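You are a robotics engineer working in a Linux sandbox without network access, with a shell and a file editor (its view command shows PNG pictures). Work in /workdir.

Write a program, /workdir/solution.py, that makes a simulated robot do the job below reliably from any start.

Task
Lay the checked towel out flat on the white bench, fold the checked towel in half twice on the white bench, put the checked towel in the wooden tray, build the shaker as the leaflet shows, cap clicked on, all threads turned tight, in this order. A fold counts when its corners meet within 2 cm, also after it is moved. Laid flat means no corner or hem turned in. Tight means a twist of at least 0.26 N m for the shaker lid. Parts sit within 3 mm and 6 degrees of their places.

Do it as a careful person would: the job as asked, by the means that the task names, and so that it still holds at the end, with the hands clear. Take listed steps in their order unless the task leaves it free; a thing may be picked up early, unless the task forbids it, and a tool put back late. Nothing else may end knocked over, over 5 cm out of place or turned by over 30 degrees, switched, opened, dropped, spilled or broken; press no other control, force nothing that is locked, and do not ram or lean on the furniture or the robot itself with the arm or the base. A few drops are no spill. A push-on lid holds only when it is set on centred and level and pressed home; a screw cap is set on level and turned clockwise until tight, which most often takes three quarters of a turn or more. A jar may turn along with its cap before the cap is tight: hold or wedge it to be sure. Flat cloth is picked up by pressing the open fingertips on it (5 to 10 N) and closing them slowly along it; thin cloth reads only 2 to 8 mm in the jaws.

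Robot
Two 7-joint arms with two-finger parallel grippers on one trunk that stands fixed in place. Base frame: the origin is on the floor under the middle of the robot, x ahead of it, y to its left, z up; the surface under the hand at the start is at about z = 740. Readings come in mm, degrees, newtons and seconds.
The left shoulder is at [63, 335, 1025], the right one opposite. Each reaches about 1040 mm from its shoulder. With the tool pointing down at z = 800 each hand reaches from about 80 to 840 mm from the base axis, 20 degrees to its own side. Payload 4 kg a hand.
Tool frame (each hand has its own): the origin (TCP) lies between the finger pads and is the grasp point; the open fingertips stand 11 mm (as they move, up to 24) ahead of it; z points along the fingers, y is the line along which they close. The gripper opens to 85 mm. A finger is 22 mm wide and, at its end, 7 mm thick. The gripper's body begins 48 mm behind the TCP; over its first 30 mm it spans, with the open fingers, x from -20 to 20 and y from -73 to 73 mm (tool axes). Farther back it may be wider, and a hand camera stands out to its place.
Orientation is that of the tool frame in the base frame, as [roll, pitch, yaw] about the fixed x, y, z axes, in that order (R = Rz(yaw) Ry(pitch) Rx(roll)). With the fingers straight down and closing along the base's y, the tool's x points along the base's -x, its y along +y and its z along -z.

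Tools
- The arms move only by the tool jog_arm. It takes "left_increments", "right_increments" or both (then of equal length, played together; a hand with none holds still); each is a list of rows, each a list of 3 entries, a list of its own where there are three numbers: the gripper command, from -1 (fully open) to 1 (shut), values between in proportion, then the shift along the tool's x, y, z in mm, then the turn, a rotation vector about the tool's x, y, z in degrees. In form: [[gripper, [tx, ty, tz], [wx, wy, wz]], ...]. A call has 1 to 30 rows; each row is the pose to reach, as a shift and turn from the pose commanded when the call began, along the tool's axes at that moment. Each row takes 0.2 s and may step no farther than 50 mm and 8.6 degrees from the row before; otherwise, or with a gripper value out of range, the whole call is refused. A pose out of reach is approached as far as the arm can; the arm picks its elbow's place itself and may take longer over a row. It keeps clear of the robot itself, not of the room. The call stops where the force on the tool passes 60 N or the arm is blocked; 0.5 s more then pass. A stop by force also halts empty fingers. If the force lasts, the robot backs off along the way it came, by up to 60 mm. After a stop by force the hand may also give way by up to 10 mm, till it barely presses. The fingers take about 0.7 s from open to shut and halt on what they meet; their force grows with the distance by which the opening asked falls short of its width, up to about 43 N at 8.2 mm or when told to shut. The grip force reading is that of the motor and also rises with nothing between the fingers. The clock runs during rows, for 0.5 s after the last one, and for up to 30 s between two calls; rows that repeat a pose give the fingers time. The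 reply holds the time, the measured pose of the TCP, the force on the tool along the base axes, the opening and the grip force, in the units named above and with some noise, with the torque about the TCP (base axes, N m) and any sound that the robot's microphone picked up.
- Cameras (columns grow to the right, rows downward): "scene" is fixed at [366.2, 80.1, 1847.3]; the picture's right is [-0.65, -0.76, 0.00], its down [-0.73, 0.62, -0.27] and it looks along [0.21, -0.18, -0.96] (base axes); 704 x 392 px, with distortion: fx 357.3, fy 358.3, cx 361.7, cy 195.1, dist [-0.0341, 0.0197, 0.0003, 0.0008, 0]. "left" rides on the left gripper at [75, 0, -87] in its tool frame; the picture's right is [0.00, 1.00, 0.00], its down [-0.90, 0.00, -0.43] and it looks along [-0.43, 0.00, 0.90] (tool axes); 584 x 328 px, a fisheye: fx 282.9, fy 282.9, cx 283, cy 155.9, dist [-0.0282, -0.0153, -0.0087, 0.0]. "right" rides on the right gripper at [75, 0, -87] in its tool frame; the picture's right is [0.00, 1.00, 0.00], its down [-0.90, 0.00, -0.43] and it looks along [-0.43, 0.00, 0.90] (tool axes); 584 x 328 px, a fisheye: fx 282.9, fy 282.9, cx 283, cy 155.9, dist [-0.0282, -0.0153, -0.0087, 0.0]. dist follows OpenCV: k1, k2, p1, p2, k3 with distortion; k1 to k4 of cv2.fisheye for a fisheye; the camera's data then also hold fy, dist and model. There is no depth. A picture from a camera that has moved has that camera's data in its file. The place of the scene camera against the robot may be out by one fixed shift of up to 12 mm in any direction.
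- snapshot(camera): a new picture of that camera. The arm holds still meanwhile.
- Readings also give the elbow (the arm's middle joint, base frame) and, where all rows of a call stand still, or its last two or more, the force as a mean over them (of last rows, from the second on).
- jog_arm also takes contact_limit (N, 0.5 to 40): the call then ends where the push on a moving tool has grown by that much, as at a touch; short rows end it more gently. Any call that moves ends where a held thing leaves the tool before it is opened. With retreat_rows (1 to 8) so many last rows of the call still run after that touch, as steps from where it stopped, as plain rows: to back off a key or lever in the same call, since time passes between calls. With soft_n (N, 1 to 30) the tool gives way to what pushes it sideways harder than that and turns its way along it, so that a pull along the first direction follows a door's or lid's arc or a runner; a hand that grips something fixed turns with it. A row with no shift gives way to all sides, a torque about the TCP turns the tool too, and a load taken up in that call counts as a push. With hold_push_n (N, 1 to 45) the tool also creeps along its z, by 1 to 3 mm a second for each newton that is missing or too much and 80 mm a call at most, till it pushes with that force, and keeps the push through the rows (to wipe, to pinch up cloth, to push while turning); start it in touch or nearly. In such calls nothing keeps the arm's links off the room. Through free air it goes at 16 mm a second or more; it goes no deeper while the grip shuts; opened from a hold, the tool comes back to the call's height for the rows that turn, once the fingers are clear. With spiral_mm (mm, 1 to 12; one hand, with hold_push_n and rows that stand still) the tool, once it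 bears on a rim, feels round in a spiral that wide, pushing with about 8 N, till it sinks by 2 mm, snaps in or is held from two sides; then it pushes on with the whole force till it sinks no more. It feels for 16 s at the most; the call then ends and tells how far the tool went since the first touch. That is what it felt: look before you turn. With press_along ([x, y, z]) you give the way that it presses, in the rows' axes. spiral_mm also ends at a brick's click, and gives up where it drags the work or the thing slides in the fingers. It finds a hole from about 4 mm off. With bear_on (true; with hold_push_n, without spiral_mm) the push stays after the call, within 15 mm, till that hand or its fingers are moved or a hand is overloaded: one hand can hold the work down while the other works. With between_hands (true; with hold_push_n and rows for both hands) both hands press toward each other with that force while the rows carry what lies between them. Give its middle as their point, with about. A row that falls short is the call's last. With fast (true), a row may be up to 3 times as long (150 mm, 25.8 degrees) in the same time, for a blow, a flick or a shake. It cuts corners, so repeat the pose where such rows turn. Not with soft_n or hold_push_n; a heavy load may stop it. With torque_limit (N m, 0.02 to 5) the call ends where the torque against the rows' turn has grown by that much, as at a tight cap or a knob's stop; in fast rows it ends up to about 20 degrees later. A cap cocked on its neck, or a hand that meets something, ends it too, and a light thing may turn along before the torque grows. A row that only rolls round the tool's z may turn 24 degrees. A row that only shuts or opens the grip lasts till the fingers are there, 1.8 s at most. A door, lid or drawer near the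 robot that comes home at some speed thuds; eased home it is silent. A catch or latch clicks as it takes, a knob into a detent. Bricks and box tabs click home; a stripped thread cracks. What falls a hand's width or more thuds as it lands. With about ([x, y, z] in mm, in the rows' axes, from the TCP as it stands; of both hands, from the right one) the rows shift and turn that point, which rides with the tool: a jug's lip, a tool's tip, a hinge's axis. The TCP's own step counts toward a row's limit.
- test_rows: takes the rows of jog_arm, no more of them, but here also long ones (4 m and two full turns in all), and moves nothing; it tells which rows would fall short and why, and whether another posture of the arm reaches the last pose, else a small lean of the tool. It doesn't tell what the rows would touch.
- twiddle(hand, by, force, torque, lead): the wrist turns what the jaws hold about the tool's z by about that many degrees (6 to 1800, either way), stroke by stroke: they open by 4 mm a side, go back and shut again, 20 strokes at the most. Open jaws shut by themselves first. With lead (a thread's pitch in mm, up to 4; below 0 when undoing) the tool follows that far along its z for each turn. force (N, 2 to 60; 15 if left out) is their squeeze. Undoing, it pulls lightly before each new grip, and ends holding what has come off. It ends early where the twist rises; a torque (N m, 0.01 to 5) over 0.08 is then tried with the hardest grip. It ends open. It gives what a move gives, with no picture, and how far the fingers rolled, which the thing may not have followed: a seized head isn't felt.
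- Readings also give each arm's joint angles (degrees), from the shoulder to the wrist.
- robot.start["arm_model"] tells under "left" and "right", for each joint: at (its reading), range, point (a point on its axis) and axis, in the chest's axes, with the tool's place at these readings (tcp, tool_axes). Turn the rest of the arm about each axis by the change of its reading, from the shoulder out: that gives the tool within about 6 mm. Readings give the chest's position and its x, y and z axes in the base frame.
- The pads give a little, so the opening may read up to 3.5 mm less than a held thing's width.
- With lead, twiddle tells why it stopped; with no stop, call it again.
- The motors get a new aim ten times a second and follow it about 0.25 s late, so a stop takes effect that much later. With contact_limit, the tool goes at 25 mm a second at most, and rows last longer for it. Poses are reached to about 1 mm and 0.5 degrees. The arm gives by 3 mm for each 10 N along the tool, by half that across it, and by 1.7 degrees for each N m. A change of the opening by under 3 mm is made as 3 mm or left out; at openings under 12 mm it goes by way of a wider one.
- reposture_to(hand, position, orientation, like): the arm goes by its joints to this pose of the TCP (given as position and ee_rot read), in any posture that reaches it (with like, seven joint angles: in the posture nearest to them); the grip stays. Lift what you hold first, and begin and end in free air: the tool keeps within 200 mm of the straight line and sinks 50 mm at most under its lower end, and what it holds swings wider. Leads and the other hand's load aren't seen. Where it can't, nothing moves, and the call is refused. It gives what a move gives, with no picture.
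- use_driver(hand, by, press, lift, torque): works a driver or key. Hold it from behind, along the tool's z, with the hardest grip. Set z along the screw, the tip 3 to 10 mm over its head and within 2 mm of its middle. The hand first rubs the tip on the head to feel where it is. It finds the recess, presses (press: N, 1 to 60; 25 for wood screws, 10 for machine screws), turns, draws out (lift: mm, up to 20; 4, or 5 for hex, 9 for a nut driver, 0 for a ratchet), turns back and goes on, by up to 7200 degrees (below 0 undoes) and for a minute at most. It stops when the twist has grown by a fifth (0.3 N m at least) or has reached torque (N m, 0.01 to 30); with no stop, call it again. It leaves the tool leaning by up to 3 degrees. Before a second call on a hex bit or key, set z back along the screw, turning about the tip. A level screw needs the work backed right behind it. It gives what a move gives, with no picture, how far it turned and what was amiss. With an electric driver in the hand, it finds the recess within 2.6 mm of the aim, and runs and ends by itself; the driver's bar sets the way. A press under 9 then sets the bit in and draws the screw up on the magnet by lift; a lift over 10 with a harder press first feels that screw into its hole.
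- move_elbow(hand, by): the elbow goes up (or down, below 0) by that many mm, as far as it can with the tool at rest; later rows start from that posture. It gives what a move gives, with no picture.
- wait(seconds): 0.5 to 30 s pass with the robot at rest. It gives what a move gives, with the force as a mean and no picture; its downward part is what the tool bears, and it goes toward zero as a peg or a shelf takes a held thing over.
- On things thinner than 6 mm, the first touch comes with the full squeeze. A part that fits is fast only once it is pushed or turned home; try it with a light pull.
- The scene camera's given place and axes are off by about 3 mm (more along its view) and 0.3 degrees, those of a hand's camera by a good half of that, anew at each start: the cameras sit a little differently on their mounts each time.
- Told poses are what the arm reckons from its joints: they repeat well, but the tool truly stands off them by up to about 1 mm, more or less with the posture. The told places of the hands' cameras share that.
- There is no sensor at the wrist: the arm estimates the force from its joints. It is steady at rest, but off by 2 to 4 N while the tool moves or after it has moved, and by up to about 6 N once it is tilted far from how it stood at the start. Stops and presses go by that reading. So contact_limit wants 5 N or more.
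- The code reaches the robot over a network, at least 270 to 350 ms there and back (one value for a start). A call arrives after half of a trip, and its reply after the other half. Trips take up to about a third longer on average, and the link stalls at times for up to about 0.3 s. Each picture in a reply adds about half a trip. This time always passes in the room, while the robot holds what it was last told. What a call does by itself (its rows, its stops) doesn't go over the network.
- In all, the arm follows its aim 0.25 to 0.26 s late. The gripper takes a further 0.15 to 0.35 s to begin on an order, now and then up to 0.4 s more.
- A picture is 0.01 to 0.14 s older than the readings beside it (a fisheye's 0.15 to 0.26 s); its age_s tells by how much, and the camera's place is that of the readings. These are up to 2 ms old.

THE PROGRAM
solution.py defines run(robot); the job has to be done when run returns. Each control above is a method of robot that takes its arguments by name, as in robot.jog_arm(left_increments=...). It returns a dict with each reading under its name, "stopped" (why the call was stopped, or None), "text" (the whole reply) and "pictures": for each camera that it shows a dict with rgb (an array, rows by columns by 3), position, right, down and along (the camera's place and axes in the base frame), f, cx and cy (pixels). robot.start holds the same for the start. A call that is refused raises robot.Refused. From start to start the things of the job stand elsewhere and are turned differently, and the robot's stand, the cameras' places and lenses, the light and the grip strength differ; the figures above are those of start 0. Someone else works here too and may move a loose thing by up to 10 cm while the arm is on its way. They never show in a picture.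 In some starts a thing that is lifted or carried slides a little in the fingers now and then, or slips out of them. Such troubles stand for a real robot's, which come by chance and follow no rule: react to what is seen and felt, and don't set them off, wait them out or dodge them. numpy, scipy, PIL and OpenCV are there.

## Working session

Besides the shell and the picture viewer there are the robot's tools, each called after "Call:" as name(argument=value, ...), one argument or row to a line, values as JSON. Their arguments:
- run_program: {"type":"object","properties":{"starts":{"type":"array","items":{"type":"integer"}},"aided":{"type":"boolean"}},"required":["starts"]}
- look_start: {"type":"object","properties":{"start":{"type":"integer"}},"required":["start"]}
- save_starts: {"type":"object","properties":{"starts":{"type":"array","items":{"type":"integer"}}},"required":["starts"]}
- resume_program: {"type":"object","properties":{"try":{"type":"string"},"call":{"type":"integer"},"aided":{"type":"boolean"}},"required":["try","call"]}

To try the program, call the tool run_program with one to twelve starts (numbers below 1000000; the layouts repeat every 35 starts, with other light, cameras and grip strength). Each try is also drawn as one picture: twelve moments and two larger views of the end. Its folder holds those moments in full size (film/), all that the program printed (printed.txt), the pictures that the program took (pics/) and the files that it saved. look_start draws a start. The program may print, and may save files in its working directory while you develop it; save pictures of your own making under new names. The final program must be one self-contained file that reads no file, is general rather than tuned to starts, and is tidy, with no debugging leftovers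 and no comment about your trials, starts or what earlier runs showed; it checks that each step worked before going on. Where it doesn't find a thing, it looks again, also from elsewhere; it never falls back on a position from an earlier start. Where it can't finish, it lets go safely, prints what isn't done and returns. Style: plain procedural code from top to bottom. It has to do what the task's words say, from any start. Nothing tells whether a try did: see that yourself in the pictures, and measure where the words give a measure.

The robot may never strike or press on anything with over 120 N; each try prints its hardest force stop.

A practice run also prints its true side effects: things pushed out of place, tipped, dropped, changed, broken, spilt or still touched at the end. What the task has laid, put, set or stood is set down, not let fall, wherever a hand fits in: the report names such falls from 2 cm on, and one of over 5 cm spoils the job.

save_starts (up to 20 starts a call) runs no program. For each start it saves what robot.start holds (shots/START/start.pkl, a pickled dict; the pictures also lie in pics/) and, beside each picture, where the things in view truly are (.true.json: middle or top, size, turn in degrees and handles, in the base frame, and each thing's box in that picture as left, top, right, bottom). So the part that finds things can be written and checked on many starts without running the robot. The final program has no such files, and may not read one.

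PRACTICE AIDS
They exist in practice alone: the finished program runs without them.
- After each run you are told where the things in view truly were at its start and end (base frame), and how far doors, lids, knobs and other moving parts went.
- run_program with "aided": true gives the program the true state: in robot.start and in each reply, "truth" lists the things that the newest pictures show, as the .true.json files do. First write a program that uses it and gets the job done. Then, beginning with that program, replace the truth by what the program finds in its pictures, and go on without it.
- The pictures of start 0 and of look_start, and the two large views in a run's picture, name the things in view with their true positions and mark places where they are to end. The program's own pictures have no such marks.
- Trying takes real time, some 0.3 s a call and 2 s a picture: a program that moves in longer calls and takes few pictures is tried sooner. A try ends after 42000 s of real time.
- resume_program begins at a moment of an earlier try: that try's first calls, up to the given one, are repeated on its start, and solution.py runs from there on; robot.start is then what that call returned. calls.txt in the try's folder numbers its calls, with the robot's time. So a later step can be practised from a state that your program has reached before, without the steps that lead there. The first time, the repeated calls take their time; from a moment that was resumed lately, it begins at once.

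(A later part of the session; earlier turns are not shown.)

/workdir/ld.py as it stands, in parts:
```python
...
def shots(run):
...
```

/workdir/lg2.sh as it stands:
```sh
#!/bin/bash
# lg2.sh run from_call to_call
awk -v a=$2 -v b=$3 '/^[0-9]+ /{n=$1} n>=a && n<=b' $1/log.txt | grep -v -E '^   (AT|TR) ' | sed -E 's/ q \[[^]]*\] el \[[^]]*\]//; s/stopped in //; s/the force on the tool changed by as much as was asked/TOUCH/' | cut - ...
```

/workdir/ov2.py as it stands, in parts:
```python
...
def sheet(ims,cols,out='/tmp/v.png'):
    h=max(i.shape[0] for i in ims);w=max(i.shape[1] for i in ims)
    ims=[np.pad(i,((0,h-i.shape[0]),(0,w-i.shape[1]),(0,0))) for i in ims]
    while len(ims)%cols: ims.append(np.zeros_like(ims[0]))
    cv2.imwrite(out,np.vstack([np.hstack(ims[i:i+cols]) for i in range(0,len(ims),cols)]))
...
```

View /tmp/v.png

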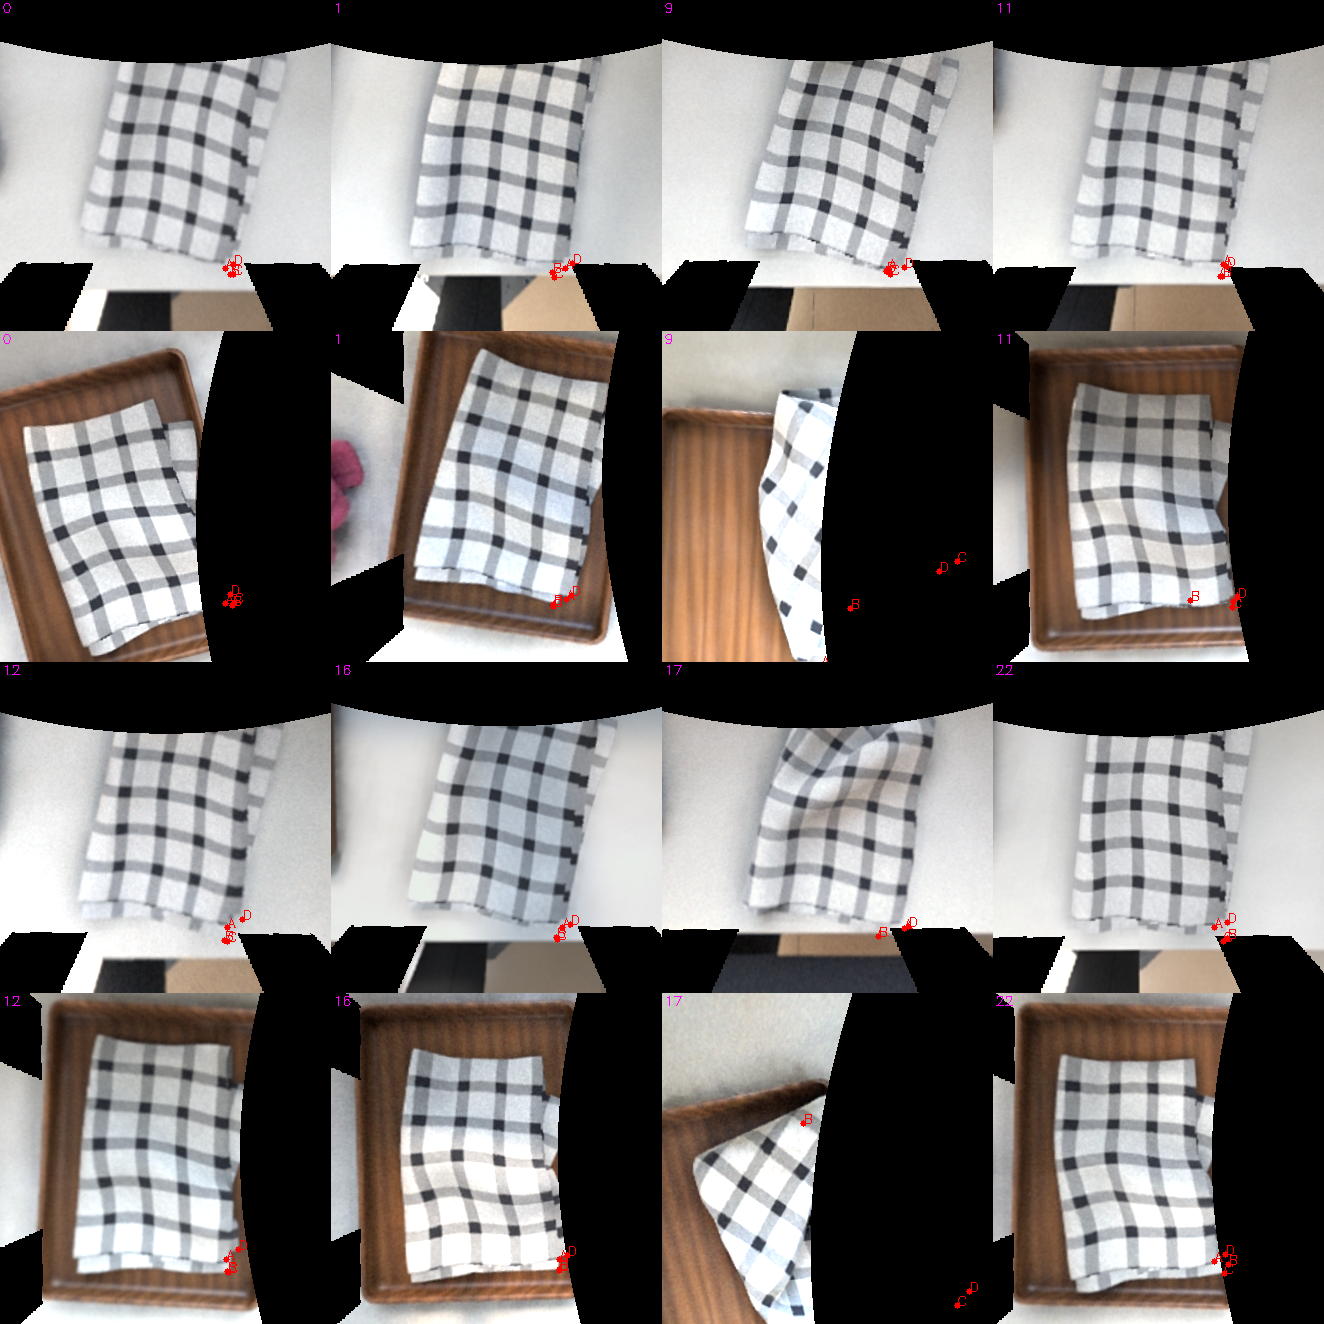

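```bash
cd /workdir; for s in 0 1 9 11 12 16 17 22; do echo -n "$s: "; grep -E ">> (corners|outer|packet|in tray|tray|nudge)" runs/031_start$s/log.txt | sed -E 's/ +/ /g; s/array|>>|\.//g' | tr '\n' ';' | cut -c1-420; echo; done; bash lg2.sh runs/031_start0 78 100 150 | grep -v TW; cat > /tmp/a4.py <<'E'
import sys;sys.path.insert(0,'/workdir')
from ov2 import *
fs=[]
for s in (0,16):
    S=shots(f'/workdir/runs/031_start{s}')
    fs+=[d['f'] for d in S if d['tag'] in('f2 top','f2 pull') and d['cam']=='right']
sheet([cv2.imread(f)[:, 70:-70] for f in fs],3)
E
python3 /tmp/a4.py
```

```text
0:   nudge 27;  tray (([57030947849, 24091224481]), npfloat64(150));  corners [ 359 -140] [ 587 -152];  outer [([5, 1]), ([-7])];  corners [ 359 -137] [ 587 -160];  outer [([6, 1]), ([-10])];  corners [ 359 -134] [ 587 -169];  packet 4 3 18 [498 -75] -8 off 3;  tray (([57030947849, 24091224481]), npfloat64(150));  packet 4 2 15 [563 282] 20 off 42;  in tray [-7 41];

1:   nudge -13;  corners [ 389 -117] [ 617 -156];  outer [([-7, -6, -3]), ([5])];  corners [ 389 -123] [ 617 -151];  outer [([-1, -4]), ([-8])];  corners [ 389 -125] [ 617 -159];  packet 4 3 18 [526 -69] -7 off -2;  tray (([61117142658, 2212857816 ]), npfloat64(-90));  packet 4 2 15 [632 262] -10 off 45;  in tray [21 41];

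9:   nudge -41;  corners [ 299 -235] [ 523 -263];  outer [([ 1, -1]), ([-1])];  corners [ 299 -235] [ 523 -265];  outer [([ 4, -2]), ([-17])];  corners [ 299 -234] [ 523 -282];  packet 4 3 18 [ 437 -194] -10 off -9;  tray (([48151960894, 14244032495]), npfloat64(-30));  in tray [0 0];

11:   nudge 40;  tray (([59645625607, 10762707671]), npfloat64(15));  corners [ 294 -223] [ 522 -252];  outer [([-2, -3]), ([-1])];  corners [ 294 -225] [ 522 -253];  outer [([ 2, -2]), ([-11])];  corners [ 294 -225] [ 522 -264];  packet 4 3 17 [ 433 -171] -6 off -2;  tray (([59645625607, 10762707671]), npfloat64(15));  packet 4 3 20 [593 110] 7 off 2;  in tray [-4 3];

12:   nudge 11;  tray (([60278151306, 19972523798]), npfloat64(-30));  corners [ 351 -128] [ 583 -153];  outer [([-3, -4]), ([-0])];  corners [ 351 -132] [ 583 -154];  outer [([ 3, -1]), ([-15])];  corners [ 351 -131] [ 583 -169];  packet 4 3 17 [502 -80] -5 off -2;  tray (([60278151306, 20372523798]), npfloat64(-30));  packet 4 3 19 [606 210] 1 off 6;  in tray [3 6];

16:   nudge 40;  tray (([55662000572, 15897117548]), npfloat64(15));  corners [ 341 -171] [ 568 -206];  outer [([-3, -3]), ([1])];  corners [ 341 -174] [ 568 -206];  outer [([ 2, -2]), ([-11])];  corners [ 341 -174] [ 568 -217];  packet 4 3 18 [ 483 -117] -9 off 4;  tray (([55662000572, 15897117548]), npfloat64(15));  packet 3 3 16 [531 158] 10 off -2;  in tray [-25 -1];

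17:   nudge 5;  corners [ 238 -224] [ 468 -247];  outer [([-0, -2]), ([-0])];  corners [ 238 -226] [ 468 -248];  outer [([ 2, -2]), ([], dtype=float64)];  corners [ 238 -226] [ 468 -248];  packet 4 3 16 [ 371 -182] -10 off -21;  tray (([46748584363, 12916325806]), npfloat64(120));  in tray [0 0];

22:   nudge 17;  tray (([57429719864, 18539337549]), npfloat64(-15));  corners [ 341 -147] [ 572 -177];  outer [([-1, -0]), ([2])];  corners [ 341 -147] [ 572 -175];  outer [([ 1, -0]), ([-3])];  corners [ 341 -147] [ 572 -178];  packet 4 3 17 [481 -88] 1 off -1;  tray (([57429719864, 18539337549]), npfloat64(-15));  packet 3 3 15 [551 185] 12 off -2;  in tray [-23 -1];

78 t 190.5 r [522.3, 40.7, 766.3] [174, 0, -2] F [-2.9, 0.5, 7.4] gap 4.8 5.0 scoop/clamp 
79 t 192.5 r [522.1, 40.0, 767.2] [175, 1, -2] F [-5.4, -0.8, 8.0] gap 2.1 27.4 scoop/clamp 
    >> scoop 2.1
80 t 194.5 l [366.7, 43.0, 807.3] [160, 0, 0] F [1.4, 0.3, -1.7] gap 2.1 42.5 flap/carry 
80 t 194.5 r [573.1, 39.4, 808.7] [170, 0, 0] F [-2.2, 0.5, 1.0] gap 2.1 27.7 flap/carry 
81 t 196.9 l [366.1, 129.2, 839.4] [170, 0, 0] F [2.6, 0.3, 0.2] gap 2.1 43.0 flap/carry 
81 t 196.9 r [573.4, 124.5, 841.6] [175, 0, 0] F [-3.1, -0.9, 0.5] gap 2.1 27.3 flap/carry 
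82 t 199.0 l [365.9, 51.9, 890.5] [-180, 0, 0] F [2.6, 1.4, -0.4] gap 2.1 43.1 flap/carry 
82 t 199.0 r [573.2, 48.9, 893.6] [180, 0, 0] F [-2.9, -0.7, 1.4] gap 2.1 27.3 flap/carry 
83 snap left 2.1 f2 top
84 snap right 2.1 f2 top
    >> base [ 385.55008823 -109.29360665] [ 585.52386774 -120.29405493]
85 t 201.3 l [373.1, 17.1, 885.8] [-180, 0, 0] F [2.9, 0.7, 0.5] gap 2.1 43.3 flap/carry 
85 t 201.3 r [579.7, 4.1, 888.9] [-180, 0, 0] F [-4.2, -0.1, 1.2] gap 2.1 27.4 flap/carry 
    >> corners [ 359. -140.] [ 587. -152.]
86 t 204.0 l [372.6, -72.0, 803.6] [-154, 0, 0] F [4.2, 0.5, 0.3] gap 2.1 42.5 flap/carry 
86 t 204.0 r [580.5, -88.2, 805.5] [-150, 0, 0] F [-5.6, -0.2, 0.7] gap 2.3 27.7 flap/carry 
87 snap left 2.1 f2 pull
88 snap right 2.3 f2 pull
    >> outer [array([5., 1.]), array([-7.])]
    >> corners [ 359. -137.] [ 587. -160.]
89 t 206.7 l [373.2, -105.5, 782.0] [-149, 0, 0] F [4.5, 1.2, -0.1] gap 2.1 42.2 flap/carry 
89 t 206.7 r [580.5, -129.3, 785.4] [-144, 0, 0] F [-5.3, -0.1, 3.5] gap 2.3 28.2 flap/carry 
90 snap left 2.1 f2 pull
91 snap right 2.3 f2 pull
    >> outer [array([6., 1.]), array([-10.])]
    >> corners [ 359. -134.] [ 587. -169.]
92 t 209.6 l [374.3, -132.5, 771.9] [-144, 0, 0] F [3.8, -0.1, 1.1] gap 2.1 42.7 flap/carry 
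92 t 209.6 r [579.0, -169.3, 772.7] [-140, 0, 0] F [-6.8, 0.5, 3.1] gap 2.3 27.2 flap/carry 
93 snap left 2.1 f2 laid
94 t 213.4 l [327.4, -126.9, 774.7] [-145, 1, 0] F [-0.4, 1.0, -0.6] gap 13.2 0.0 dev_run/fold_along 
94 t 213.4 r [626.6, -165.5, 778.0] [-140, 0, 0] F [-2.3, 0.3, 2.3] gap 13.2 0.1 dev_run/fold_along 
95 snap left 13.2 f2 open
96 t 215.9 r [651.3, -166.6, 827.1] [-140, 0, 0] F [-1.9, 0.0, 0.5] gap 13.2 0.1 dev_run/fold_along 
97 t 219.8 l [381.9, -123.0, 777.7] [-175, 0, 0] F [0.3, 0.3, -1.0] gap 0.0 32.6 fold_along/smooth 
98 t 221.4 l [382.6, -123.7, 768.4] [-175, 0, 0] F [-1.3, 2.4, 6.9] gap 0.0 32.5 smooth/bear 
99 t 222.8 l [382.0, -122.8, 814.9] [-175, 0, 0] F [-0.7, 0.2, -1.3] gap 0.0 32.9 fold_along/smooth 
100 t 225.3 l [437.8, 166.3, 959.8] [180, 0, 0] F [-0.4, 1.4, -0.2] gap 85.3 0.0 dev_run/fold_along 
```

View /tmp/v.png

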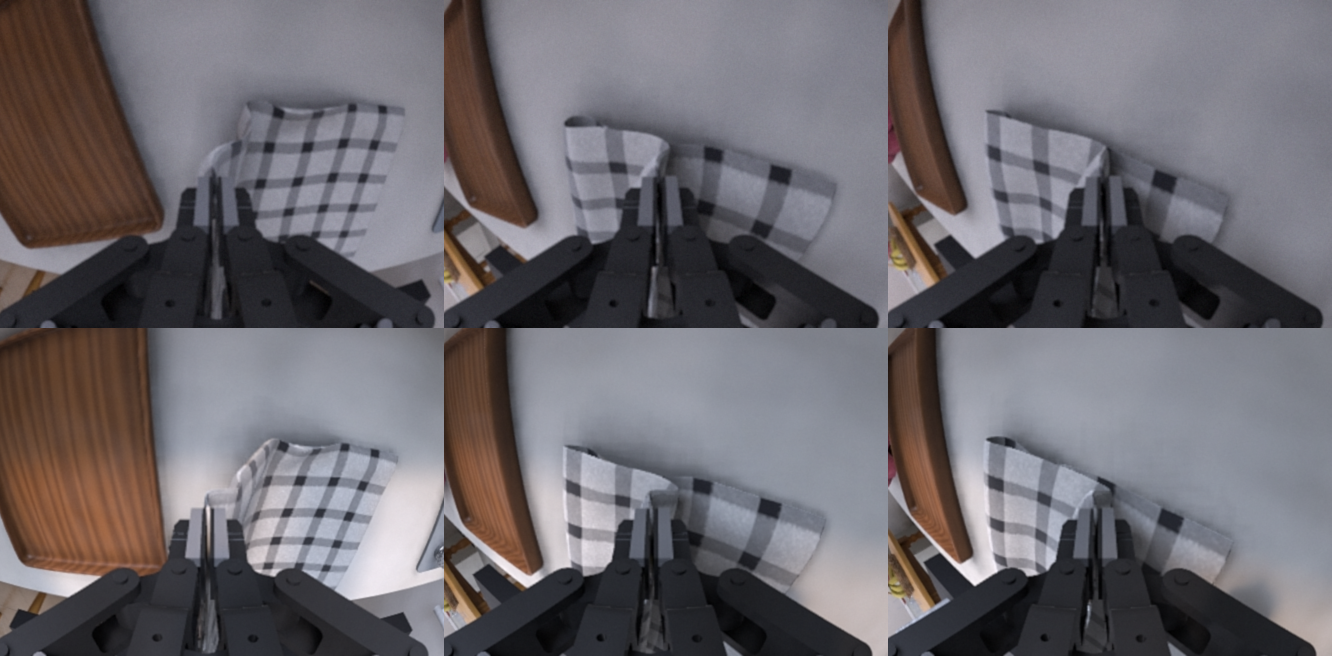

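```bash
cd /workdir; for s in 9 17 11; do echo == $s; awk '/f2 open/{p=1} p' runs/031_start$s/log.txt | grep -v -E '^   (AT|TR|TW) |snap|>>' | sed -E 's/ F \[[^]]*\]//; s/\.[0-9]//g; s/out of reach, approached as far as the arm can//; s/ t [0-9]+//' | cut -c1-170 | sed -n "$([ $s = 17 ] && echo 1,30 || echo 10,22)p"; done
```

```text
== 9
101 l [485, 91, 1019] [180, 0, -90] gap 85 0 q [28, 26, -2, 78, 1, 77, 60] el [225, 248, 1403] look_at_tray/swing 
103 r [578, -384, 960] [180, 0, 0] gap 70 0 q [-4, 33, 4, 78, -2, 70, 8] el [286, -351, 1379] dev_run/put_in_tray 
104 l [264, -242, 869] [-145, 0, -90] gap 85 0 q [87, 48, 0, 76, 41, 60, -20] el [80, 15, 1303] put_in_tray/swing 
105 r [491, -215, 756] [180, 0, 0] gap 70 0 q [16, 42, 2, 106, -3, 31, -12] el [334, -256, 1335] dev_run/put_in_tray 
107 l [269, -242, 822] [-145, 0, -90] gap 78 0 q [86, 53, -1, 78, 44, 56, -24] el [88, -3, 1281] put_in_tray/grip_overhang 
108 l [269, -242, 823] [-145, 0, -90] gap 78 0 q [86, 52, -1, 78, 44, 56, -24] el [87, -3, 1281] put_in_tray/grip_overhang 
    !! left hand : row 1 (row 1: the arm would meet the other arm; short by 42 mm and 0 degrees)
109 l [269, -242, 822] [-145, 0, -90] gap 78 0 q [86, 53, -1, 78, 44, 56, -24] el [87, -3, 1281] put_in_tray/grip_overhang 
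    !! left hand : row 1 (row 1: the arm would meet the other arm; short by 5 mm and 0 degrees)
110 l [269, -242, 823] [-145, 0, -90] gap 78 0 q [86, 53, -1, 78, 44, 56, -24] el [87, -3, 1281] put_in_tray/grip_overhang 
    !! left hand : row 1 (row 1: the arm would meet the other arm; short by 29 mm and 0 degrees)
112 l [286, -243, 777] [-145, 0, -90] gap 26 0 q [79, 58, -11, 78, 56, 57, -32] el [132, -18, 1250] put_in_tray/grip_overhang 
    !! left hand : row 5 (row 5: the arm would meet the other arm; short by 9 mm and 0 degrees)
== 17
95 r [534, -247, 828] [-140, 0, 0] gap 12 0 q [-30, 50, -27, 97, -26, 48, 30] el [332, -496, 1300] dev_run/fold_along 
96 l [206, -218, 783] [-152, -2, 0] gap 13 0 q [70, 79, -45, 30, -134, -108, 88] el [208, -55, 1109] fold_along/smooth 
    !! left hand : row 1 (row 1: the arm would meet the other arm; short by 24 mm and 0 degrees)
97 l [206, -218, 770] [-152, -2, 0] gap 0 29 q [70, 80, -45, 30, -133, -107, 88] el [209, -56, 1101] smooth/bear 
98 l [206, -218, 784] [-152, -2, 0] gap 0 29 q [70, 79, -46, 30, -133, -108, 88] el [208, -55, 1109] fold_along/smooth 
    !! left hand : row 3 (row 3: the arm would meet the other arm; short by 36 mm and 0 degrees)
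99 l [378, 75, 959] [180, 0, 0] gap 85 0 q [-6, 37, -73, 100, -142, -72, 104] el [307, 368, 1363] dev_run/fold_along 
100 r [444, -233, 777] [-175, 0, 0] gap 0 32 q [7, 36, -4, 117, -4, 26, -7] el [306, -305, 1365] fold_along/smooth 
101 r [444, -233, 769] [-175, 0, 0] gap 0 33 q [7, 37, -4, 117, -4, 25, -7] el [313, -304, 1360] smooth/bear 
102 r [444, -233, 818] [-175, 0, 0] gap 0 32 q [7, 31, -4, 115, -4, 33, -8] el [273, -308, 1387] fold_along/smooth 
103 r [340, -158, 930] [180, 0, 0] gap 84 0 q [28, 12, -4, 117, 1, 51, -32] el [138, -295, 1437] fold_along/look_at_packet 
105 l [468, 79, 1020] [180, 0, -90] gap 85 0 q [30, 24, -2, 80, 1, 76, 58] el [213, 246, 1408] look_at_tray/swing 
107 r [515, -371, 960] [-180, 0, 0] gap 69 0 q [-2, 24, 5, 92, -3, 64, 8] el [233, -342, 1408] dev_run/put_in_tray 
108 l [216, -210, 872] [-146, 0, -90] gap 85 0 q [92, 45, 1, 84, 40, 60, -25] el [53, 34, 1324] put_in_tray/swing 
    !! left hand : row 10 (row 10: the arm would meet the other arm; short by 8 mm and 1 degrees)
109 r [439, -200, 758] [180, 0, 0] gap 69 0 q [20, 39, 2, 115, -3, 26, -15] el [311, -243, 1351] dev_run/put_in_tray 
111 l [217, -215, 823] [-145, 0, -90] gap 78 0 q [92, 50, 1, 85, 43, 56, -30] el [52, 9, 1297] put_in_tray/grip_overhang 
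112 l [217, -215, 784] [-145, 0, -90] gap 78 0 q [93, 54, 2, 85, 44, 52, -34] el [48, -8, 1275] put_in_tray/grip_overhang 
    !! left hand : row 1 (row 1: the arm would meet the other arm; short by 4 mm and 0 degrees)
113 l [217, -215, 784] [-145, 0, -90] gap 78 0 q [93, 54, 2, 85, 44, 52, -34] el [48, -8, 1275] put_in_tray/grip_overhang 
    !! left hand : row 1 (row 1: the arm would meet the other arm; short by 5 mm and 0 degrees)
114 l [217, -215, 784] [-145, 0, -90] gap 78 0 q [93, 54, 2, 85, 44, 52, -34] el [48, -8, 1275] put_in_tray/grip_overhang 
    !! left hand : row 1 (row 1: the arm would meet the other arm; short by 17 mm and 0 degrees)
116 l [233, -215, 778] [-145, 0, -90] gap 39 0 q [92, 54, 4, 85, 43, 50, -31] el [51, -12, 1270] put_in_tray/grip_overhang 
    !! left hand : row 3 (row 3: the arm would meet the other arm; short by 4 mm and 0 degrees)
117 l [233, -215, 781] [-145, 0, -90] gap 12 26 q [92, 54, 4, 85, 43, 51, -31] el [52, -11, 1272] grip_overhang/clamp 
119 r [478, -401, 948] [-180, 0, 0] gap 69 0 q [17, 24, 38, 100, -16, 62, 26] el [229, -285, 1408] dev_run/put_in_tray 
120 l [415, -213, 1054] [-178, -3, -90] gap 12 26 q [53, 51, -17, 27, 14, 100, 30] el [262, 73, 1290] put_in_tray/sweep 
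121 l [579, 139, 1053] [180, 0, -78] gap 12 26 q [12, 36, -16, 56, 9, 89, 52] el [299, 283, 1368] put_in_tray/sweep 
123 l [579, 139, 1004] [-180, 0, -78] gap 12 26 q [12, 36, -16, 65, 10, 80, 52] el [303, 284, 1365] put_in_tray/sweep 
== 11
107 l [596, 57, 1020] [-180, 0, -90] gap 85 0 q [28, 43, 2, 48, -1, 89, 64] el [317, 202, 1333] look_at_tray/swing 
109 r [577, -353, 959] [-180, 0, 0] gap 70 0 q [-1, 32, 2, 79, -1, 69, 4] el [284, -341, 1381] dev_run/put_in_tray 
110 l [265, -204, 870] [-145, 0, -90] gap 85 0 q [88, 44, 1, 86, 43, 56, -23] el [78, 36, 1326] put_in_tray/swing 
111 r [491, -183, 758] [-180, 0, 0] gap 70 0 q [19, 43, 1, 104, -2, 33, -17] el [333, -240, 1332] dev_run/put_in_tray 
113 l [270, -205, 822] [-145, 0, -90] gap 78 0 q [88, 49, 2, 87, 45, 51, -27] el [78, 13, 1302] put_in_tray/grip_overhang 
114 l [270, -204, 782] [-145, 0, -90] gap 78 0 q [89, 53, 4, 88, 46, 47, -31] el [73, -6, 1278] put_in_tray/grip_overhang 
115 l [270, -204, 739] [-145, 0, -90] gap 78 0 q [89, 58, 5, 88, 48, 44, -35] el [69, -26, 1250] put_in_tray/grip_overhang 
116 l [302, -204, 780] [-145, 0, -90] gap 78 0 q [85, 53, 4, 87, 47, 46, -28] el [95, -6, 1276] put_in_tray/grip_overhang 
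118 l [269, -204, 768] [-145, 0, -90] gap 4 39 q [89, 54, 4, 88, 47, 46, -32] el [71, -13, 1269] put_in_tray/grip_overhang 
120 r [531, -382, 947] [-180, 0, 0] gap 70 0 q [-5, 28, 2, 89, -1, 64, 8] el [253, -352, 1398] dev_run/put_in_tray 
121 l [452, -201, 1050] [-177, -5, -90] gap 4 39 q [49, 51, -19, 28, 15, 96, 32] el [278, 89, 1292] put_in_tray/sweep 
122 l [704, 97, 1052] [-172, -4, -89] gap 4 40 q [16, 52, -18, 25, 15, 94, 65] el [382, 245, 1282] put_in_tray/sweep 
124 l [707, 98, 1005] [-175, -2, -89] gap 4 39 q [16, 56, -18, 26, 15, 94, 65] el [397, 239, 1260] put_in_tray/sweep 
```

```bash
cd /workdir && wc -l src/*.py && cat src/a_motion.py
```

```text
  229 src/a_motion.py
  347 src/b_eyes.py
  496 src/c_towel.py
  491 src/d_shaker.py
    6 src/variants.py
  131 src/z_dev.py
 1700 total
"""Lays the towel flat, folds it twice, puts it in the tray and builds the shaker. Units: mm, degrees, newtons."""
import math
import re

import cv2
import numpy as np
from scipy.optimize import least_squares, minimize
from scipy.spatial.transform import Rotation

TOP = 740.0
UP = np.array([0.0, 0.0, 1.0])
HANDS = ("left", "right")
SHOULDER = {"left": np.array([63.0, 335.0, 1025.0]), "right": np.array([63.0, -335.0, 1025.0])}
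UPRIGHT = (0, 0, 0)

now = {}    # the robot, its last reply, what it has heard, and the opening last asked of each hand
aim = {}    # the yaw and tilt with which each hand carries the cloth
scene = {}  # what the cameras have found


class Trouble(Exception):
    """A step has not worked."""


# ---------------------------------------------------------------- geometry

def unit(v):
    return np.array(v, float) / np.linalg.norm(v)


def heading(angle):
    return np.array([math.cos(math.radians(angle)), math.sin(math.radians(angle)), 0.0])


def bearing(v):
    return math.degrees(math.atan2(v[1], v[0]))


def left_of(v):
    return np.array([-v[1], v[0]])


def turn(vector):
    return Rotation.from_rotvec(np.asarray(vector, float), degrees=True).as_matrix()


def turn_vector(r):
    return Rotation.from_matrix(r).as_rotvec(degrees=True)


def down(yaw):
    """Fingers straight down, with the hand's camera on the side that yaw points to."""
    return turn(UP * yaw) @ np.diag([1.0, -1.0, -1.0])


def yaw_across(direction, near):
    """The yaw nearest to near at which the fingers close along this direction."""
    return (bearing(direction) - near) % 180 - 90 + near


def tip_reach(opening):
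    """How far the fingertips stand ahead of the TCP."""
    return math.sqrt(57 ** 2 - (opening / 2 - 5.5) ** 2) - 33


def wrist_span(hand, p, r):
    return np.linalg.norm(p - 309.5 * r[:, 2] - SHOULDER[hand])


def lean(hand, p, yaw, tilt=UPRIGHT):
    """Fingers down and tilted as asked, leant further where the wrist would be too far from the shoulder or too near."""
    axis, r, angle = heading(bearing(p - SHOULDER[hand]) - 90), turn(tilt) @ down(yaw), 0.0
    while wrist_span(hand, p, turn(axis * angle) @ r) > 720 and angle < 75:
        angle += 0.5
    while wrist_span(hand, p, turn(axis * angle) @ r) < 310 and angle > -45:
        angle -= 0.5
    return turn(axis * angle) @ r


def by_tips(hand, tips, yaw, tilt=UPRIGHT, opening=0):
    """The pose that has the point between the fingertips at tips."""
    r = lean(hand, tips + 24 * UP, yaw, tilt)
    return tips - tip_reach(opening) * r[:, 2], r, opening


def by_finger(point, r, opening, side):
    """The pose that has the tip of one finger at this point; the other lies to this side along the tool's y."""
    return point - r[:, 2] * tip_reach(opening) + side * r[:, 1] * opening / 2, r, opening


def rolled(hand, tips, roll):
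    """Fingers closing sideways and pointing to the left by roll."""
    for pitch in np.arange(0, 30.5, 0.5):
        tilt = turn([roll, 0, 0]) @ turn([0, pitch, 0])
        r = tilt @ down(0)
        if wrist_span(hand, tips - 24 * r[:, 2], r) >= 312:
            break
    return lean(hand, tips + 24 * UP, 0, turn_vector(tilt))


def line(p0, r0, p, r, opening, step=45, count=1):
    """The poses along a straight way, in at least count rows."""
    w = turn_vector(r @ r0.T)
    count = max(count, math.ceil(np.linalg.norm(p - p0) / step), math.ceil(np.linalg.norm(w) / 7.5))
    return [(p0 + (p - p0) * k / count, turn(w * k / count) @ r0, opening) for k in range(1, count + 1)]


def tool_pose(hand, angles):
    model = now["robot"].start["arm_model"][hand]
    r, p = np.eye(3), np.array(now["robot"].start["chest position"], float)
    for axis, point, at, angle in zip(model["axis"], model["point"], model["at"], angles):
        step = turn(unit(axis) * (angle - at))
        p, r = p + r @ (point - step @ point), r @ step
    return r @ model["tcp"] + p, r @ np.array(model["tool_axes"]).T


def upright_posture(hand, p, r):
    """Joint angles for this pose with the elbow up."""
    model = now["robot"].start["arm_model"][hand]
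    limits = np.array(model["range"])

    def miss(angles):
        position, orientation = tool_pose(hand, angles)
        return np.r_[position - p, 5 * turn_vector(orientation @ r.T), 0.05 * angles[2]]
    best = None
    for roll in (0, 110, -110):
        first = [bearing(p - SHOULDER[hand]) * model["axis"][0][2], 25, 0, 85, 0, 70, roll]
        fit = least_squares(miss, first, bounds=(limits[:, 0] + 3, limits[:, 1] - 3), max_nfev=40)
        if best is None or fit.cost < best.cost - 0.1:
            best = fit
        if best.cost < 0.05:
            break
    return best.x


# ---------------------------------------------------------------- readings and motion

def pos(hand):
    return np.array(now["reply"][hand + "_position"], float)


def rot(hand):
    return Rotation.from_euler("xyz", now["reply"][hand + "_ee_rot"], degrees=True).as_matrix()


def tip(hand, opening=0):
    return pos(hand) + tip_reach(opening) * rot(hand)[:, 2]


def gap(hand):
    return now["reply"][hand + "_finger_gap"]


def here(hand, opening, shift=(0, 0, 0)):
    return pos(hand) + shift, rot(hand), opening


def call(control, **arguments):
    """Runs one of the robot's controls, and gives the reason why it stopped, or an empty text."""
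    now["reply"] = reply = getattr(now["robot"], control)(**arguments)
    log_reply(control, arguments, reply)  #dev
    now["heard"] += "".join(re.findall(r"heard:.*", reply["text"]))
    stopped = reply["stopped"] or ""
    if "blocked" in stopped or "passed its limit" in stopped:
        raise Trouble("an arm met something on its way")
    return stopped


def rows_to(hand, path):
    p0, r0 = pos(hand), rot(hand)
    return [[float(np.clip(1 - opening / 42.5, -1, 1)), (r0.T @ (p - p0)).tolist(), turn_vector(r0.T @ r).tolist()]
            for p, r, opening in path]


def play(paths, **options):
    """Takes one hand or both through lists of (position, orientation, opening). Gives the reason for a stop."""
    fine = {hand: [here(hand, 0)] for hand in paths}
    for poses in zip(*paths.values()):
        count = max(len(line(*fine[hand][-1][:2], *pose, 48)) for hand, pose in zip(paths, poses))
        for hand, pose in zip(paths, poses):
            fine[hand] += line(*fine[hand][-1][:2], *pose, 48, count)
    stopped = call("jog_arm", **{hand + "_increments": rows_to(hand, path[1:31]) for hand, path in fine.items()}, **options)
    now.update({hand: path[:31][-1][2] for hand, path in fine.items()})
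    done = int(re.search(r"row (\d+)|$", stopped)[1] or 30)
    still_held = "left the tool" in stopped and all(gap(hand) > 0.4 for hand in paths)
    rest = {hand: path[done + 1:] for hand, path in fine.items() if path[done + 1:]}
    if stopped and not still_held:
        return stopped
    return play(rest, **options) if rest else ""


def move(hand, p, r=None, opening=None, step=45, **options):
    r, opening = rot(hand) if r is None else r, now[hand] if opening is None else opening
    return play({hand: line(pos(hand), rot(hand), np.array(p, float), r, opening, step)}, **options)


def glide(goals):
    """Straight ways for one hand or both, ending together."""
    play({hand: [goal] for hand, goal in goals.items()})


def swing(hand, p, r):
    """Goes to a pose by the joints, and ends with the elbow up."""
    p = np.array(p, float)
    try:
        call("reposture_to", hand=hand, position=p.tolist(), like=upright_posture(hand, p, r).tolist(),
             orientation=Rotation.from_matrix(r).as_euler("xyz", degrees=True).tolist())
    except now["robot"].Refused:
        log("    >> REFUSED swing", hand, p.round())  #dev
        move(hand, p, r)


def jaws(hand, opening):
    play({hand: [here(hand, opening)]})


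def sink(hand, z, limit=6):
    """Goes gently down to this height. Tells whether it touched something on the way."""
    return "changed by" in move(hand, np.r_[pos(hand)[:2], z], step=2.5, contact_limit=limit)


def bear(paths, newtons, **options):
    """Presses with this force over and above what the hands read in free air."""
    idle = np.mean([now["reply"][hand + "_force"][2] for hand in paths])
    return play(paths, hold_push_n=float(np.clip(newtons + idle, max(4, newtons - 3), min(45, newtons + 8))), **options)


def downward(hand):
    return (-rot(hand)[2]).tolist()
```

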